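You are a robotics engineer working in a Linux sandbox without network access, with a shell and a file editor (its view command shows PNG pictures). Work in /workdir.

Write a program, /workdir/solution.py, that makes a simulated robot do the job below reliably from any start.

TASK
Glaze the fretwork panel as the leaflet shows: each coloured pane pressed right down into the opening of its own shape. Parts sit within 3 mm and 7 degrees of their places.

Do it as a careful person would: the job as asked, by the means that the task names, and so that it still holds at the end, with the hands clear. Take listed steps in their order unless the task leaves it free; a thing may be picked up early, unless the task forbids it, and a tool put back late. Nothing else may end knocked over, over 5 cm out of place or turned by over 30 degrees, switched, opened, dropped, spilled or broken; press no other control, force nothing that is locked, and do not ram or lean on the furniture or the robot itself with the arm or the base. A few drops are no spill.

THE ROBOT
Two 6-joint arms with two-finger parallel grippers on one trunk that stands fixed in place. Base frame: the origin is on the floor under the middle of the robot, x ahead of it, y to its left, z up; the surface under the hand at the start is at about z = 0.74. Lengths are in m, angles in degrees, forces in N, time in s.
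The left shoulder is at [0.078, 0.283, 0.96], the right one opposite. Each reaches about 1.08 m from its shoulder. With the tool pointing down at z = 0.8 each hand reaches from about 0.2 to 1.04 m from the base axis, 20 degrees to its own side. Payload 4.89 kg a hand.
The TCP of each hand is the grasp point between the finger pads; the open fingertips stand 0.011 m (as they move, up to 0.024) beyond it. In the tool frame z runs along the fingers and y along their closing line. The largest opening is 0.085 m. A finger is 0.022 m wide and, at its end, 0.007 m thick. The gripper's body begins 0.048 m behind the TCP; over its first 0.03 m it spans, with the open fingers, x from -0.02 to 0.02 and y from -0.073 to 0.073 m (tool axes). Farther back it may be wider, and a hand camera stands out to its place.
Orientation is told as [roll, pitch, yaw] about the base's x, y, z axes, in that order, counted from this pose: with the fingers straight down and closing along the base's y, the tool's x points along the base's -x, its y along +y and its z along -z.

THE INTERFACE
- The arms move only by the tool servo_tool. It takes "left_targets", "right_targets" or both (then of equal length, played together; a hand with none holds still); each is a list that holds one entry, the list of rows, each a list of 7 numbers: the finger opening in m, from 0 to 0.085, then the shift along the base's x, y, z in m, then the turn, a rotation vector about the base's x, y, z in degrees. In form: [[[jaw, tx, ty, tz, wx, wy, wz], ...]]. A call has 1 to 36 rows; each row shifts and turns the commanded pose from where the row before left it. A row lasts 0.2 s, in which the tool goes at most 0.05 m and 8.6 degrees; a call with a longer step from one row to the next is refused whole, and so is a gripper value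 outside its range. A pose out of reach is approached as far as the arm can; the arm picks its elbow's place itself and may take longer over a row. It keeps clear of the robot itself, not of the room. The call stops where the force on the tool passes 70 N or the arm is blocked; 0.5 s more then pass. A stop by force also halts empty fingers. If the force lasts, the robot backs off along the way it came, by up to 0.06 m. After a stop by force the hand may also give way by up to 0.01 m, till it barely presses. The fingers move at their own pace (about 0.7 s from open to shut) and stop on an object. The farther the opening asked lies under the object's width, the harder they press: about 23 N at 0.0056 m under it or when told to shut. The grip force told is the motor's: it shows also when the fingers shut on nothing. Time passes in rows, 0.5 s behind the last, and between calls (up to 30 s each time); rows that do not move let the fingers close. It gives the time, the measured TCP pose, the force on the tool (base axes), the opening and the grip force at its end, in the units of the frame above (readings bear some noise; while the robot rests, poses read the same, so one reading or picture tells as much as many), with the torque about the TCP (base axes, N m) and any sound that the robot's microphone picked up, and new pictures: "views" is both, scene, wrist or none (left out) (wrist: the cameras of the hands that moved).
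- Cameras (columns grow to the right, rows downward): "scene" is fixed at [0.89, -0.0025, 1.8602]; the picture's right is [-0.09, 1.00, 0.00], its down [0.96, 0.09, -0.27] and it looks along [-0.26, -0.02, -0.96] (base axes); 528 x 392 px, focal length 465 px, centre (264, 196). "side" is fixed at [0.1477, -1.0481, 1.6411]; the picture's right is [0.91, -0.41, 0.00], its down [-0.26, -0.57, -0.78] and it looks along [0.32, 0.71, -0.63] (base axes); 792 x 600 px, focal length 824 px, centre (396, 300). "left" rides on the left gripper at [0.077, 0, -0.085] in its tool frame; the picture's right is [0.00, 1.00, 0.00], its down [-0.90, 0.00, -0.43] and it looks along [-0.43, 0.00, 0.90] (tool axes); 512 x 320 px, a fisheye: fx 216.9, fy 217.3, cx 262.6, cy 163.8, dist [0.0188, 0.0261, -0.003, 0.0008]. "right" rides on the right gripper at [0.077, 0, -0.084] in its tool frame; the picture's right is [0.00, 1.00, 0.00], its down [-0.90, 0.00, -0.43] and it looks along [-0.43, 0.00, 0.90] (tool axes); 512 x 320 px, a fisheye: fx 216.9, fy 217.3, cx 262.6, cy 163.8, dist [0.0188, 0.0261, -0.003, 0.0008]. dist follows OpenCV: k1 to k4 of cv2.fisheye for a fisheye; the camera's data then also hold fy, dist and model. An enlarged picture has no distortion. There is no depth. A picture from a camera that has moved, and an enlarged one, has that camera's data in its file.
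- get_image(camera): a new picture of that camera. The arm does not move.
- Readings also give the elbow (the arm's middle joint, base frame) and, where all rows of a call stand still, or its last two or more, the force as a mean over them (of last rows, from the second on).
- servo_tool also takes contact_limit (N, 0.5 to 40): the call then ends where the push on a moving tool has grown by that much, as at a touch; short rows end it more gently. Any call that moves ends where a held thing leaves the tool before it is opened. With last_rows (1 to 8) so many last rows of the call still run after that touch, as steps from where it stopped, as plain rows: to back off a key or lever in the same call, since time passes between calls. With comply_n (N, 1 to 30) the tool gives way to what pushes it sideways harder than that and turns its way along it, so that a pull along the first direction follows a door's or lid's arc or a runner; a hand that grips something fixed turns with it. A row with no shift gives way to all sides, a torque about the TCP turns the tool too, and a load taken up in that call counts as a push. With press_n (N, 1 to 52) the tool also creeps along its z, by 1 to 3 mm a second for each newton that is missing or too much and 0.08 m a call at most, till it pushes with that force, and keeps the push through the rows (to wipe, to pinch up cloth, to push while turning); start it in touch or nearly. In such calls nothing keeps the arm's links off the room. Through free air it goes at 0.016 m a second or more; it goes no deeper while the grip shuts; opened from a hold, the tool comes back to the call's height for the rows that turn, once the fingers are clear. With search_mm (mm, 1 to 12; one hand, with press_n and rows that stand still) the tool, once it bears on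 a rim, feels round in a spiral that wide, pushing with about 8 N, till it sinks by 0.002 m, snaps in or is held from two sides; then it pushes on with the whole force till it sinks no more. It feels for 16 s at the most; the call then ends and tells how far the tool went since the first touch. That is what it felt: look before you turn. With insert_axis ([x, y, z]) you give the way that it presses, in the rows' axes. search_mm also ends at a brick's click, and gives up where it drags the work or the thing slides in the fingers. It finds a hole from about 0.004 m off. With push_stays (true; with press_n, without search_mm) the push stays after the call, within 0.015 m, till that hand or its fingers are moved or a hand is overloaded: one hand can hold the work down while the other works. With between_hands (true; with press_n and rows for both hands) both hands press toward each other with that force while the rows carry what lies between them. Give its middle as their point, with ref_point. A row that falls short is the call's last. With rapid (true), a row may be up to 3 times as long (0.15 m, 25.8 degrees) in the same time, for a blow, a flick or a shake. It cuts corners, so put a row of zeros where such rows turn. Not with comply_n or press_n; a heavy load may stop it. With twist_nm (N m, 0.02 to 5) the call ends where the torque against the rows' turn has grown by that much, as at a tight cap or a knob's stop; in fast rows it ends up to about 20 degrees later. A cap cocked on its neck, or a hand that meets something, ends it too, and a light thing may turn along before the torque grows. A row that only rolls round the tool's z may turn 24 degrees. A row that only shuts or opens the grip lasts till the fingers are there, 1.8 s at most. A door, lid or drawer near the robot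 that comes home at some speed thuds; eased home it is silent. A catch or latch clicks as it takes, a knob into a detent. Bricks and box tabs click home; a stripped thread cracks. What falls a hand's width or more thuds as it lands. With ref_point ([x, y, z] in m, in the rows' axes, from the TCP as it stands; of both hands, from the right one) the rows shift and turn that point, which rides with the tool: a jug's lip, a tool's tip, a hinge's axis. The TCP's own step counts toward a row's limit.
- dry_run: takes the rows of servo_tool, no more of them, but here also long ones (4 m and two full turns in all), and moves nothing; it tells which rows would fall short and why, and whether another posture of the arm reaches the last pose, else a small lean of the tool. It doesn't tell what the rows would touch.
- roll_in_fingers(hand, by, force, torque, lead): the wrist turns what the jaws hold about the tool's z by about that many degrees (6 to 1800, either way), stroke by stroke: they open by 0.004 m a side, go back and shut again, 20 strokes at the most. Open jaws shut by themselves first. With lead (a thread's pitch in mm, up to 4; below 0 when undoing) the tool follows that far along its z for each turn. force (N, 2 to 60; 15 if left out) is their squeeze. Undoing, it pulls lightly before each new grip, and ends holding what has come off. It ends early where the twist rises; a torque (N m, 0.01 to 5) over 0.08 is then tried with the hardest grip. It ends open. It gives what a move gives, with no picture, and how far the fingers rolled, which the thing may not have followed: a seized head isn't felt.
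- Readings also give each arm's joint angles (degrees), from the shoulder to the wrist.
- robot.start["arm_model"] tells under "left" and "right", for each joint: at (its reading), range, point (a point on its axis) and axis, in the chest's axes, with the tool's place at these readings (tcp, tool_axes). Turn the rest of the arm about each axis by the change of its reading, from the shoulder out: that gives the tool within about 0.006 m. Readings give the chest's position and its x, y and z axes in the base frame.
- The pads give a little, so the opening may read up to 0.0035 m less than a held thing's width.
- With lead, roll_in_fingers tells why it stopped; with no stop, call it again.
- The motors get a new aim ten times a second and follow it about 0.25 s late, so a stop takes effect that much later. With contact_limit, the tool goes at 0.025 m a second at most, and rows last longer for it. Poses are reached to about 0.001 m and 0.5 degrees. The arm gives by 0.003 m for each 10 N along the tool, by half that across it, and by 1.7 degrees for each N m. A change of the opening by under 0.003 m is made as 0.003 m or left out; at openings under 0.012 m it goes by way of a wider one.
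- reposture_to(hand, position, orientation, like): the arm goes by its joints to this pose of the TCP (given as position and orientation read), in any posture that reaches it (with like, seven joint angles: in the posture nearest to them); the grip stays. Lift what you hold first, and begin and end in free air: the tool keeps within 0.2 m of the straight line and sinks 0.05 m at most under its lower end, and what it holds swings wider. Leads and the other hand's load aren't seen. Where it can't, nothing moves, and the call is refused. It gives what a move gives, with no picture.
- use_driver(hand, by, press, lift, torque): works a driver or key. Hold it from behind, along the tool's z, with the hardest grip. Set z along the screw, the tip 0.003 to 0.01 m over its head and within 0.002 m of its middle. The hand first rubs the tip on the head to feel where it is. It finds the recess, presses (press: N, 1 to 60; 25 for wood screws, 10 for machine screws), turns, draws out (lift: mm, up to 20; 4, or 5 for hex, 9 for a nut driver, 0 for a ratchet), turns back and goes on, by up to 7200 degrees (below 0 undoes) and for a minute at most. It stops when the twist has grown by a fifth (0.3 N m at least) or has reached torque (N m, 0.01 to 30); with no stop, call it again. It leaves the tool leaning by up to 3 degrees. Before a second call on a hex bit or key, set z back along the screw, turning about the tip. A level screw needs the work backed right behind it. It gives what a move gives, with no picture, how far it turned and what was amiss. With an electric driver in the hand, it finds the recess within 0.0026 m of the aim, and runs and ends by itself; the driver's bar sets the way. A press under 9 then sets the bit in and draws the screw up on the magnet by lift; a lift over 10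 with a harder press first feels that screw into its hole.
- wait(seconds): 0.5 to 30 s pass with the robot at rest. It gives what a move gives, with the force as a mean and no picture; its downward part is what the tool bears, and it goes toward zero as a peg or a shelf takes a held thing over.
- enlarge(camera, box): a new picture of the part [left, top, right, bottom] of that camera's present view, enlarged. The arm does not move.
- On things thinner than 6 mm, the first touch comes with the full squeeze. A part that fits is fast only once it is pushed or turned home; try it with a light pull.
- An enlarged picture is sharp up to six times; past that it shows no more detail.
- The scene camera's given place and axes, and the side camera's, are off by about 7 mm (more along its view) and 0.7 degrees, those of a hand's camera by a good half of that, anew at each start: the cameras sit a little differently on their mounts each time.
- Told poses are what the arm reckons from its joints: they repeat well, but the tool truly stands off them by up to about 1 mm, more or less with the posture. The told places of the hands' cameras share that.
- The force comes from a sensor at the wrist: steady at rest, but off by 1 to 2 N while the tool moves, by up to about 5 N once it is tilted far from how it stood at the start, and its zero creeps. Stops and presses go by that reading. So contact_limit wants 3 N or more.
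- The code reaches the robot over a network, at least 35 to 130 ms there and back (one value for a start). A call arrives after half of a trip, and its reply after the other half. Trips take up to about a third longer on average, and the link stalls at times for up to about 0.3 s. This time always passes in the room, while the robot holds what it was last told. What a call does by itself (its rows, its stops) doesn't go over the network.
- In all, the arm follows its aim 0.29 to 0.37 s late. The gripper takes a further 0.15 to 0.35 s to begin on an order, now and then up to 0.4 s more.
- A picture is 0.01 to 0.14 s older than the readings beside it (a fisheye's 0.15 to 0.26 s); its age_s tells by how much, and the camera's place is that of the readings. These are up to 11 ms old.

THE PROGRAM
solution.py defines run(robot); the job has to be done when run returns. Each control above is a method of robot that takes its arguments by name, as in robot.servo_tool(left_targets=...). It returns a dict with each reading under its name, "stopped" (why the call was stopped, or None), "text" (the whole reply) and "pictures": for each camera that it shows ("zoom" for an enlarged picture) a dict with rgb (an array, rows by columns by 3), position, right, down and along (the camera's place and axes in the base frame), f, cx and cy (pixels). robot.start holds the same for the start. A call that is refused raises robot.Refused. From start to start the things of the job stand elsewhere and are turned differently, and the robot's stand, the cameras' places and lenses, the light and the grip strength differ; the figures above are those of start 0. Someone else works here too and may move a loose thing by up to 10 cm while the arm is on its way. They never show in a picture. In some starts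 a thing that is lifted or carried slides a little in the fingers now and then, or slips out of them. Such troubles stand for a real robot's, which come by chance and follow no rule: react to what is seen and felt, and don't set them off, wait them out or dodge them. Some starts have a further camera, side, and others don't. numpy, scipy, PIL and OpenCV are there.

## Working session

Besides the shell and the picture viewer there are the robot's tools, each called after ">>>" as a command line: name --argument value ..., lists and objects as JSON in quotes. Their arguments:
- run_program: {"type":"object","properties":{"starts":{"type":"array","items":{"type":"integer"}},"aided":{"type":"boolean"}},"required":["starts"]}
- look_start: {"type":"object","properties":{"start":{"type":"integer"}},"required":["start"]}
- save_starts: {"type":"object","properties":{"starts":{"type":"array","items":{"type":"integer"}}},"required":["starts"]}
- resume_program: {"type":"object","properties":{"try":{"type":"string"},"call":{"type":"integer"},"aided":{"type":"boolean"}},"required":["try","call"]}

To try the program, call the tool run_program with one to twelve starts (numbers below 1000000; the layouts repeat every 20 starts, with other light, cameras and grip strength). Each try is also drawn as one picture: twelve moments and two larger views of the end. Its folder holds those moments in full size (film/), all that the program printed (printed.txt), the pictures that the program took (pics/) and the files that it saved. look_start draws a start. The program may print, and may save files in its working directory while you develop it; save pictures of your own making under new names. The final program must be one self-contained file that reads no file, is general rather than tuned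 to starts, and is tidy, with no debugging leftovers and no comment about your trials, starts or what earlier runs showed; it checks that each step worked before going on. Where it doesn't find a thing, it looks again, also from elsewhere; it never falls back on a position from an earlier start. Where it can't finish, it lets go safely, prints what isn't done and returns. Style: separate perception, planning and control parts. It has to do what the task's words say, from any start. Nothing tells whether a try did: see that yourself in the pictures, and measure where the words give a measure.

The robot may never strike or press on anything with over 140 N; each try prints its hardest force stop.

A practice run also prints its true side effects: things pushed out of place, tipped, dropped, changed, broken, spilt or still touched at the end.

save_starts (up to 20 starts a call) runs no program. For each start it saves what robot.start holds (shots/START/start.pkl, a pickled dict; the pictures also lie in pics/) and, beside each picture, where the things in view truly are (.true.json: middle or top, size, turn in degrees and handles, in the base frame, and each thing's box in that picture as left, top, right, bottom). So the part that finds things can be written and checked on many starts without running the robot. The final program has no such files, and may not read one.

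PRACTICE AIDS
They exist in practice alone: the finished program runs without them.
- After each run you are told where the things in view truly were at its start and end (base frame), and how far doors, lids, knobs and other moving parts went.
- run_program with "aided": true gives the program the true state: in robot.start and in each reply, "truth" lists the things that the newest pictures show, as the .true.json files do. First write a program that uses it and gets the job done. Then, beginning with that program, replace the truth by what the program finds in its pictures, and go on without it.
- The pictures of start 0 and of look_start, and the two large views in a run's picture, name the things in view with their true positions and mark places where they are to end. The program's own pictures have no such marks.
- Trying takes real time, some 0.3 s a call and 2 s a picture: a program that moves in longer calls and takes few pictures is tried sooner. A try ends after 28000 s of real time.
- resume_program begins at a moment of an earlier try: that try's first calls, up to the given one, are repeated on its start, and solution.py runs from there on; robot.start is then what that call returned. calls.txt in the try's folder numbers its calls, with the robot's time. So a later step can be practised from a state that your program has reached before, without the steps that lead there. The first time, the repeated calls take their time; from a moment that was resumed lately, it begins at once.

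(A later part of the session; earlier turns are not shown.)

```bash
cd /workdir; head -150 runs/009_start0/trace.txt | cut -c1-260; ls runs/009_start0/pics | head -20
```

```text
    find_panel 0.85 (0.7420 -0.0410 0.7630 y-92.0 t0.0)
    find_panel 0.76 (0.7450 -0.0440 0.7630 y-90.5 t0.0)
    find_panel 0.63 (0.7480 -0.0410 0.7630 y-91.0 t0.0)
    find_panel 0.79 (0.7480 -0.0380 0.7630 y-91.5 t0.0)
      call 1 l rows 6 cl None t 3.5 [0.4201, 0.5494, 1.0794] [-0.1, -0.2, 19.8] F [0.2, 0.0, -0.2] gap 0.0853 left joints allow a turn about the tool's z of: [150.0, -190.0]
      call 2 r rows 9 cl None t 6.0 [0.7558, -0.0368, 1.1011] [0.1, 0.0, 19.1] F [-0.4, -0.9, 0.0] gap 0.0853 right joints allow a turn about the tool's z of: [170.0, -170.0]
      call 3 get_image {'camera': 'right'}
    find_panel 0.85 (0.7480 -0.0440 0.7630 y-90.5 t0.0)
      call 4 r rows 5 cl None t 8.1 [0.8091, -0.0608, 1.096] [-0.2, -12.2, 16.6] F [-0.5, -0.4, 0.1] gap 0.0853 right joints allow a turn about the tool's z of: [170.0, -170.0]
      call 5 get_image {'camera': 'right'}
    find_leaflet 0.80 (0.9190 -0.0860 0.7400 y-0.5 t0.0)
  calibrate
      call 6 r rows 15 cl None t 12.1 [0.7492, -0.0846, 0.9462] [6.1, -0.7, -61.4] F [0.6, -0.2, 0.0] gap 0.0853 right joints allow a turn about the tool's z of: [90.0, -250.0]
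      call 7 enlarge {'camera': 'right', 'box': [144, 0, 377, 206]}
    find_panel 0.81 (0.7450 -0.0470 0.7630 y-91.5 t0.0)
    fit_panel pic None share 0.99 n 1611 (0.7436 -0.0452 0.7634 y-91.1 t0.3) moved [-1.8 -1.4  0.4] 0.4 0.3
      call 8 r rows 14 cl None t 16.1 [0.7851, -0.032, 0.946] [-0.3, -0.2, 18.8] F [-0.6, -0.1, 0.1] gap 0.0853 right joints allow a turn about the tool's z of: [170.0, -170.0]
      call 9 enlarge {'camera': 'right', 'box': [151, 0, 386, 197]}
    find_panel 0.88 (0.7480 -0.0440 0.7630 y-91.5 t0.0)
    fit_panel pic None share 0.99 n 1710 (0.7473 -0.0437 0.7637 y-91.0 t0.4) moved [-0.3 -0.7  0.7] 0.5 0.4
      call 10 r rows 6 cl None t 18.6 [0.7241, -0.052, 0.9486] [0.0, -20.0, 18.8] F [0.1, -0.5, 0.4] gap 0.0853 right joints allow a turn about the tool's z of: [170.0, -170.0]
      call 11 enlarge {'camera': 'right', 'box': [155, 0, 393, 176]}
    find_panel 0.84 (0.7480 -0.0440 0.7630 y-91.5 t0.0)
    fit_panel pic None share 0.97 n 1777 (0.7472 -0.0437 0.7643 y-91.1 t0.4) moved [-0.3 -0.9  1.3] 0.4 0.4
      call 12 r rows 16 cl None t 23.1 [0.724, -0.012, 0.9465] [-5.7, -0.9, 98.8] F [-0.1, -0.8, -0.1] gap 0.0853 right joints allow a turn about the tool's z of: [250.0, -90.0]
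      call 13 enlarge {'camera': 'right', 'box': [177, 0, 370, 199]}
    find_panel 0.79 (0.7480 -0.0410 0.7630 y-91.5 t0.0)
    fit_panel pic None share 1.00 n 1534 (0.7468 -0.0398 0.7639 y-91.0 t0.6) moved [-1.2 -1.3  0.9] 0.5 0.6
    calibrate [ 1.  -0.5 -0.3] (0.7447 -0.0421 0.7635 y-91.0 t0.0) 0.12
  calibrate
      call 14 r rows 16 cl None t 27.7 [0.4201, -0.5496, 1.0787] [0.0, 0.0, -19.7] F [0.4, -0.2, -0.5] gap 0.0853 right joints allow a turn about the tool's z of: [190.0, -150.0]
      call 15 l rows 21 cl None t 32.6 [0.7172, -0.0716, 0.9465] [5.9, -0.7, -104.5] F [-0.3, 0.8, 0.0] gap 0.0853 left joints allow a turn about the tool's z of: [90.0, -250.0]
      call 16 enlarge {'camera': 'left', 'box': [146, 0, 350, 202]}
    find_panel 0.80 (0.7480 -0.0410 0.7635 y-91.0 t0.0)
    fit_panel pic None share 0.99 n 1556 (0.7487 -0.0415 0.7710 y-91.0 t0.2) moved [0.5 0.7 7.6] 0.0 0.2
      call 17 l rows 14 cl None t 36.8 [0.7807, -0.0579, 0.9467] [0.2, -0.2, -24.7] F [0.2, 0.2, -0.7] gap 0.0853 left joints allow a turn about the tool's z of: [170.0, -170.0]
      call 18 enlarge {'camera': 'left', 'box': [135, 0, 376, 199]}
    find_panel 0.84 (0.7450 -0.0410 0.7635 y-91.0 t0.0)
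    fit_panel pic None share 0.99 n 1715 (0.7447 -0.0396 0.7708 y-91.0 t0.2) moved [-1.4 -0.3  7.3] 0.0 0.2
      call 19 l rows 6 cl None t 39.1 [0.7217, -0.0317, 0.9485] [-0.1, -19.9, -24.7] F [-0.9, 1.2, -0.1] gap 0.0853 left joints allow a turn about the tool's z of: [170.0, -170.0]
      call 20 enlarge {'camera': 'left', 'box': [130, 0, 373, 178]}
    find_panel 0.81 (0.7450 -0.0380 0.7635 y-91.0 t0.0)
    fit_panel pic None share 0.97 n 1758 (0.7430 -0.0387 0.7696 y-90.9 t0.2) moved [ 0.8 -2.   6.1] 0.1 0.2
      call 21 l rows 16 cl None t 43.4 [0.7503, -0.0021, 0.9462] [-5.9, -0.9, 55.7] F [-0.1, 0.0, -0.2] gap 0.0853 left joints allow a turn about the tool's z of: [250.0, -90.0]
      call 22 enlarge {'camera': 'left', 'box': [143, 0, 382, 207]}
    find_panel 0.84 (0.7420 -0.0440 0.7635 y-91.0 t0.0)
    fit_panel pic None share 1.00 n 1602 (0.7410 -0.0437 0.7702 y-91.0 t0.2) moved [-0.2 -1.   6.7] 0.0 0.2
    calibrate [-2.5 -0.1  6.5] (0.7457 -0.0435 0.7649 y-90.9 t0.0) 0.12
      call 23 l rows 17 cl None t 48.0 [0.4204, 0.5504, 1.0803] [-0.2, -0.4, 19.8] F [0.0, -0.1, -0.1] gap 0.0853 left joints allow a turn about the tool's z of: [150.0, -190.0]
      call 24 r rows 19 cl None t 52.6 [0.8075, -0.0597, 1.0976] [-0.1, -12.2, 16.4] F [0.1, -0.9, 0.1] gap 0.0853 right joints allow a turn about the tool's z of: [170.0, -170.0]
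      call 25 get_image {'camera': 'right'}
    find_leaflet 0.82 (0.9130 -0.0830 0.7419 y-0.5 t0.0)
  search
  look_over
      call 26 r rows 16 cl None t 56.8 [0.4198, -0.5497, 1.0797] [0.2, 0.1, -19.9] F [0.3, 0.4, 0.1] gap 0.0853 right joints allow a turn about the tool's z of: [190.0, -150.0]
      call 27 l rows 15 cl None t 60.5 [0.8343, 0.318, 1.0934] [0.0, 0.4, 2.3] F [-0.2, 0.1, 0.0] gap 0.0853 left joints allow a turn about the tool's z of: [170.0, -170.0]
      call 28 enlarge {'camera': 'left', 'box': [131, 23, 392, 175]}
    find_panes [(5, 0.35, 0.903, 0.248), (4, 0.35, 0.815, 0.228), (10, 0.39, 0.683, 0.437), (2, 0.4, 0.81, 0.351), (1, 0.4, 0.728, 0.174), (12, 0.46, 0.666, 0.319), (6, 0.64, 0.646, 0.209), (8, 9.85, 0.952, 0.053)]
  look_over
      call 29 l rows 4 cl None t 62.4 [0.8342, 0.3171, 1.0935] [0.0, -0.2, 2.3] F [0.3, 0.1, -0.6] gap 0.0853 left joints allow a turn about the tool's z of: [170.0, -170.0]
      call 30 enlarge {'camera': 'left', 'box': [131, 21, 393, 174]}
    find_panes [(2, 0.38, 0.81, 0.351), (4, 0.39, 0.815, 0.228), (1, 0.39, 0.729, 0.174), (5, 0.43, 0.903, 0.249), (10, 0.46, 0.683, 0.437), (12, 0.48, 0.666, 0.319), (6, 0.65, 0.646, 0.21), (8, 9.88, 0.951, 0.053)]
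  look_over
      call 31 l rows 11 cl None t 65.7 [0.544, 0.3179, 1.0934] [0.1, 0.1, 3.7] F [-0.1, 0.2, -0.1] gap 0.0853 left joints allow a turn about the tool's z of: [170.0, -170.0]
      call 32 enlarge {'camera': 'left', 'box': [130, 22, 392, 174]}
    find_panes [(7, 0.34, 0.543, 0.191), (6, 0.45, 0.648, 0.211), (12, 0.76, 0.668, 0.32), (5, 2.89, 0.683, 0.436, 'cut'), (8, 7.76, 0.71, 0.181, 'cut')]
  look_over
      call 33 l rows 7 cl None t 68.1 [0.4199, 0.5502, 1.08] [-0.1, 0.0, 20.1] F [0.4, -0.1, -0.5] gap 0.0853 left joints allow a turn about the tool's z of: [150.0, -190.0]
      call 34 r rows 14 cl None t 71.6 [0.8346, -0.4059, 1.0932] [0.1, 0.0, -9.1] F [-0.4, -0.1, 0.4] gap 0.0853 right joints allow a turn about the tool's z of: [170.0, -170.0]
      call 35 enlarge {'camera': 'right', 'box': [130, 22, 392, 174]}
    find_panes [(11, 0.43, 0.697, -0.356), (9, 0.51, 0.842, -0.264), (8, 0.52, 0.581, -0.488), (3, 0.57, 0.697, -0.49), (14, 0.63, 0.804, -0.374), (15, 0.7, 0.722, -0.26), (12, 4.82, 0.98, -0.199), (12, 5.28, 0.953, -0.183), (12, 6.72, 1.009, -0.1), (6, 6.87, 
  look_over
      call 36 r rows 11 cl None t 75.1 [0.5439, -0.4087, 1.0935] [0.1, -0.1, -14.5] F [-0.4, 0.2, 0.0] gap 0.0853 right joints allow a turn about the tool's z of: [170.0, -170.0]
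      call 37 enlarge {'camera': 'right', 'box': [130, 21, 392, 174]}
    find_panes [(0, 0.46, 0.531, -0.216), (13, 0.5, 0.527, -0.313), (8, 0.65, 0.582, -0.488), (15, 2.1, 0.721, -0.258, 'cut'), (11, 2.11, 0.696, -0.354, 'cut'), (12, 5.6, 0.683, -0.488, 'cut'), (13, 7.59, 0.319, -0.624, 'cut')]
  glaze blue pane of step 2 #0
    plan_transfer ('right', 'w 0.0438 jaw 0.0598 cost 0.5', '(-0.0080 -0.0045 0.0121 y0.0 t0.0)', False)
  pick blue pane of step 2 #0
      call 38 r rows 12 cl None t 78.6 [0.5225, -0.2194, 0.8287] [-0.2, 0.1, -12.2] F [-0.5, -0.7, 0.3] gap 0.0853 right joints allow a turn about the tool's z of: [150.0, -190.0]
      call 39 enlarge {'camera': 'right', 'box': [215, 108, 311, 226]}
    fit_pane pic None share 1.00 n 198 (0.5315 -0.2158 0.7603 y-13.4 t0.0) moved [ 0.1  0.2 -1.5] -1.4 0.0
      call 40 r rows 5 cl None t 80.4 [0.5223, -0.2175, 0.8029] [-0.3, 0.1, -13.0] F [-0.2, -0.5, 0.4] gap 0.0601 right joints allow a turn about the tool's z of: [150.0, -190.0]
      call 41 r rows 9 cl 5 t 82.9 [0.5233, -0.2186, 0.7726] [0.3, -0.1, -13.5] F [-0.1, -0.3, 0.7] gap 0.0601 right joints allow a turn about the tool's z of: [150.0, -190.0]
      call 42 r rows 5 cl None t 85.2 [0.5233, -0.2186, 0.7728] [0.3, -0.1, -13.5] F [0.0, -0.5, 0.7] gap 0.0435 right joints allow a turn about the tool's z of: [150.0, -190.0]
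      call 43 r rows 4 cl None t 86.9 [0.5228, -0.2182, 0.8215] [0.3, -0.1, -13.5] F [-0.3, -0.4, -0.6] gap 0.0435 right joints allow a turn about the tool's z of: [150.0, -190.0]
  insert
      call 44 r rows 13 cl None t 90.2 [0.8253, -0.1345, 0.8226] [0.4, 0.0, -91.1] F [-0.8, -0.2, -0.6] gap 0.0435 right joints allow a turn about the tool's z of: [70.0, -270.0]
      call 45 enlarge {'camera': 'right', 'box': [152, 22, 369, 154]}
    fit_panel pic None share 0.98 n 332 (0.7447 -0.0429 0.7633 y-91.1 t0.0) moved [-0.6 -1.  -1.6] -0.1 0.0
      call 46 r rows 4 cl None t 91.9 [0.8279, -0.1369, 0.8226] [0.4, 0.0, -91.1] F [-0.4, 0.3, -0.4] gap 0.0435 right joints allow a turn about the tool's z of: [70.0, -270.0]
      call 47 enlarge {'camera': 'right', 'box': [201, 130, 326, 271]}
    fit_pane pic None share 0.92 n 182 (0.8320 -0.1456 0.8092 y-91.4 t0.3) moved [ 1.3 -0.4 -1. ] -0.4 0.1
    fit_pane pic None share 0.92 n 183 (0.8320 -0.1456 0.8091 y-91.4 t0.5) moved [ 0.  -0.  -0.1] 0.0 0.3
    fit_held_pane pic None share 0.92 n 182 (0.8320 -0.1456 0.8092 y-91.4 t0.3) moved [ 1.3 -0.4 -1. ] -0.4 0.1
      call 48 r rows 3 cl None t 93.4 [0.8278, -0.136, 0.816] [-0.1, -0.5, -90.6] F [-0.6, -0.3, 0.4] gap 0.0435 right joints allow a turn about the tool's z of: [70.0, -270.0]
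      call 49 r rows 18 cl 10 t 97.7 [0.8276, -0.1365, 0.7889] [0.2, -0.3, -90.6] F [-1.9, -1.1, 9.1] gap 0.0435 right joints allow a turn about the tool's z of: [70.0, -270.0]
      call 50 r rows 5 cl None t 100.2 [0.8276, -0.1366, 0.789] [0.3, -0.2, -90.6] F [0.3, -0.2, 0.7] gap 0.0489 right joints allow a turn about the tool's z of: [70.0, -270.0]
      call 51 r rows 4 cl None t 101.7 [0.8275, -0.1365, 0.8292] [-0.2, -0.3, -90.6] F [-0.5, 0.1, -0.3] gap 0.0489 right joints allow a turn about the tool's z of: [70.0, -270.0]
  press blue pane of step 2 #0
      call 52 r rows 5 cl None t 104.0 [0.8275, -0.1365, 0.8291] [-0.2, -0.3, -90.6] F [-0.5, 0.0, -0.5] gap 0.0 right joints allow a turn about the tool's z of: [70.0, -270.0]
      call 53 r rows 4 cl None t 105.5 [0.8317, -0.1449, 0.8103] [-0.2, -0.3, -90.6] F [-0.5, -0.4, 0.6] gap 0.0 right joints allow a turn about the tool's z of: [70.0, -270.0]
      call 54 r rows 16 cl 30 t 109.2 [0.832, -0.145, 0.8001] [0.0, -0.1, -90.6] F [-1.0, -0.2, 3.0] gap 0.0 right joints allow a turn about the tool's z of: [70.0, -270.0] stopped in row 16 (right hand): the force on the tool changed by as much as was asked; 
      call 55 r rows 1 cl None t 110.1 [0.8322, -0.145, 0.814] [0.1, -0.2, -90.6] F [-0.4, -0.6, -0.4] gap 0.0 right joints allow a turn about the tool's z of: [70.0, -270.0]
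      call 56 r rows 6 cl None t 112.0 [0.8319, -0.1451, 0.8441] [0.1, -0.1, -90.6] F [-0.4, -0.5, -0.2] gap 0.0853 right joints allow a turn about the tool's z of: [70.0, -270.0]
      call 57 enlarge {'camera': 'right', 'box': [206, 97, 305, 219]}
    fit_pane pic None share 0.84 n 166 (0.8323 -0.1435 0.7774 y-90.9 t0.0) moved [-1.3  0.7 -0.4] 0.2 0.0
  glaze yellow pane of step 2 #1
    plan_transfer ('right', 'w 0.0564 jaw 0.0724 cost 0.1', '(0.0050 0.0001 0.0098 y80.1 t0.0)', False)
  pick yellow pane of step 2 #1
      call 58 r rows 12 cl None t 115.3 [0.7276, 0.1701, 0.8271] [-0.1, -0.1, -27.0] F [-0.1, -0.2, 0.3] gap 0.0853 right joints allow a turn about the tool's z of: [110.0, -230.0]
      call 59 enlarge {'camera': 'right', 'box': [206, 99, 318, 212]}
    fit_pane pic None share 1.00 n 191 (0.7274 0.1767 0.7606 y-107.1 t0.0) moved [-1.8 -1.9 -1.2] -0.1 0.0
      call 60 r rows 5 cl None t 117.2 [0.7264, 0.1718, 0.8007] [-0.1, -0.1, -27.0] F [0.0, 0.0, 0.3] gap 0.0728 right joints allow a turn about the tool's z of: [110.0, -230.0]
      call 61 r rows 9 cl 5 t 119.6 [0.7261, 0.172, 0.7701] [0.3, 0.2, -27.0] F [-0.3, 0.0, 0.7] gap 0.0728 right joints allow a turn about the tool's z of: [110.0, -230.0]
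      call 62 r rows 5 cl None t 121.7 [0.7261, 0.172, 0.7703] [0.3, 0.2, -27.0] F [-0.5, -0.2, 1.0] gap 0.056 right joints allow a turn about the tool's z of: [110.0, -230.0]
      call 63 r rows 4 cl None t 123.2 [0.726, 0.1715, 0.8189] [0.3, 0.2, -27.0] F [0.0, -0.3, -0.1] gap 0.056 right joints allow a turn about the tool's z of: [110.0, -230.0]
  insert
      call 64 r rows 11 cl None t 126.1 [0.8469, -0.1009, 0.8195] [-0.2, 0.1, -11.0] F [-0.4, 0.5, -0.5] gap 0.056 right joints allow a turn about the tool's z of: [150.0, -200.0]
      call 65 enlarge {'camera': 'right', 'box': [153, 22, 369, 154]}
    fit_panel pic None share 1.00 n 441 (0.7446 -0.0421 0.7634 y-91.0 t0.0) moved [-0.8 -0.1 -1.5] 0.0 0.0
      call 66 r rows 5 cl None t 128.0 [0.8264, -0.0665, 0.8196] [0.7, 0.2, -11.0] F [-0.2, -0.4, -0.3] gap 0.056 right joints allow a turn about the tool's z of: [140.0, -200.0]
      call 67 enlarge {'camera': 'right', 'box': [191, 121, 338, 260]}
    fit_pane pic None share 0.90 n 171 (0.8271 -0.0608 0.8090 y-90.9 t0.4) moved [-0.8  0.8 -1. ] 0.2 0.0
    fit_pane pic None share 0.94 n 180 (0.8272 -0.0608 0.8086 y-91.1 t0.6) moved [-0.1  0.1 -0.4] -0.3 0.7
    fit_held_pane pic None share 0.90 n 171 (0.8271 -0.0608 0.8090 y-90.9 t0.4) moved [-0.8  0.8 -1. ] 0.2 0.0
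      call 68 r rows 3 cl None t 129.5 [0.8257, -0.0672, 0.8137] [0.2, 0.1, -11.0] F [-0.2, -0.3, 0.2] gap 0.056 right joints allow a turn about the tool's z of: [140.0, -200.0]
      call 69 r rows 18 cl 10 t 133.8 [0.8255, -0.0672, 0.7863] [0.2, 0.1, -11.0] F [0.0, 0.3, 0.8] gap 0.056 right joints allow a turn about the tool's z of: [140.0, -200.0] stopped in row 18 (right hand): the force on the tool changed by as much as was asked
      call 70 r rows 5 cl None t 135.9 [0.8255, -0.0672, 0.7863] [0.2, 0.1, -11.0] F [-0.2, 0.0, 0.7] gap 0.0608 right joints allow a turn about the tool's z of: [140.0, -200.0]
      call 71 r rows 4 cl None t 137.4 [0.8255, -0.0671, 0.8311] [0.2, 0.1, -11.0] F [-0.4, 0.3, -0.2] gap 0.0612 right joints allow a turn about the tool's z of: [140.0, -200.0]
  press yellow pane of step 2 #1
      call 72 r rows 5 cl None t 139.9 [0.8254, -0.0671, 0.8311] [0.2, 0.1, -11.0] F [-0.6, 0.3, 0.3] gap 0.0 right joints allow a turn about the tool's z of: [140.0, -200.0]
      call 73 r rows 4 cl None t 141.4 [0.8267, -0.0619, 0.8099] [0.2, 0.1, -11.0] F [-0.2, 0.0, 0.4] gap 0.0 right joints allow a turn about the tool's z of: [140.0, -200.0]
      call 74 r rows 16 cl 30 t 145.0 [0.827, -0.062, 0.8] [0.2, 0.0, -11.0] F [-1.5, 0.1, 4.0] gap 0.0 right joints allow a turn about the tool's z of: [140.0, -200.0] stopped in row 15 (right hand): the force on the tool changed by as much as was asked; the 
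      call 75 r rows 1 cl None t 145.9 [0.8267, -0.0622, 0.8139] [0.2, 0.1, -11.0] F [-0.3, -0.2, 0.2] gap 0.0 right joints allow a turn about the tool's z of: [140.0, -200.0]
      call 76 r rows 6 cl None t 147.8 [0.8266, -0.062, 0.8446] [0.3, -0.1, -11.0] F [-0.5, 0.3, 0.0] gap 0.0853 right joints allow a turn about the tool's z of: [140.0, -200.0]
      call 77 enlarge {'camera': 'right', 'box': [201, 99, 312, 211]}
    fit_pane pic None share 0.39 n 74 (0.8288 -0.0609 0.7778 y-90.8 t0.0) moved [-0.6  2.7 -0.1] 0.2 0.0
  SETBACK in press it doesn't lie in its opening
  recover yellow pane of step 2 #1
      call 78 r rows 4 cl None t 149.5 [0.8266, -0.062, 0.8446] [0.3, -0.1, -11.0] F [-0.4, -0.2, 0.2] gap 0.0853 right joints allow a turn about the tool's z of: [140.0, -200.0]
      call 79 l rows 4 cl None t 151.0 [0.4203, 0.5502, 1.0799] [0.1, 0.1, 20.1] F [0.1, -0.2, -0.3] gap 0.0853 left joints allow a turn about the tool's z of: [150.0, -190.0]
  search
  look_over
      call 80 r rows 10 cl None t 153.7 [0.811, -0.0666, 1.0927] [-0.1, -5.8, 15.7] F [-0.7, -0.2, 0.6] gap 0.0853 right joints allow a turn about the tool's z of: [170.0, -170.0]
      call 81 enlarge {'camera': 'right', 'box': [126, 22, 397, 172]}
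    find_panes [(9, 0.36, 0.843, -0.265), (15, 0.44, 0.723, -0.26), (4, 0.5, 0.812, 0.23), (1, 0.69, 0.83, -0.06), (0, 0.98, 0.837, -0.146), (6, 3.06, 0.961, -0.002), (12, 4.03, 1.0, -0.074), (6, 4.07, 0.957, -0.083), (12, 4.34, 0.987, -0.25), (12, 4.63, 0.971
  look_over
      call 82 r rows 12 cl None t 157.5 [0.8327, -0.4048, 1.0935] [0.1, 0.1, -8.5] F [-0.4, 0.4, 0.0] gap 0.0853 right joints allow a turn about the tool's z of: [170.0, -170.0]
      call 83 enlarge {'camera': 'right', 'box': [130, 22, 392, 175]}
    find_panes [(9, 0.48, 0.841, -0.264), (3, 0.5, 0.696, -0.49), (11, 0.51, 0.696, -0.356), (8, 0.55, 0.58, -0.488), (0, 0.55, 0.834, -0.133), (14, 0.62, 0.804, -0.374), (15, 0.73, 0.722, -0.26), (12, 4.86, 0.98, -0.199), (12, 5.25, 0.952, -0.183), (12, 6.7, 
000_left.json
000_left.png
000_right.json
000_right.png
000_scene.json
000_scene.png
000_side.json
000_side.png
004_right.json
004_right.png
006_right.json
006_right.png
009_zoom.json
009_zoom.png
011_zoom.json
011_zoom.png
014_zoom.json
014_zoom.png
016_zoom.json
016_zoom.png
```

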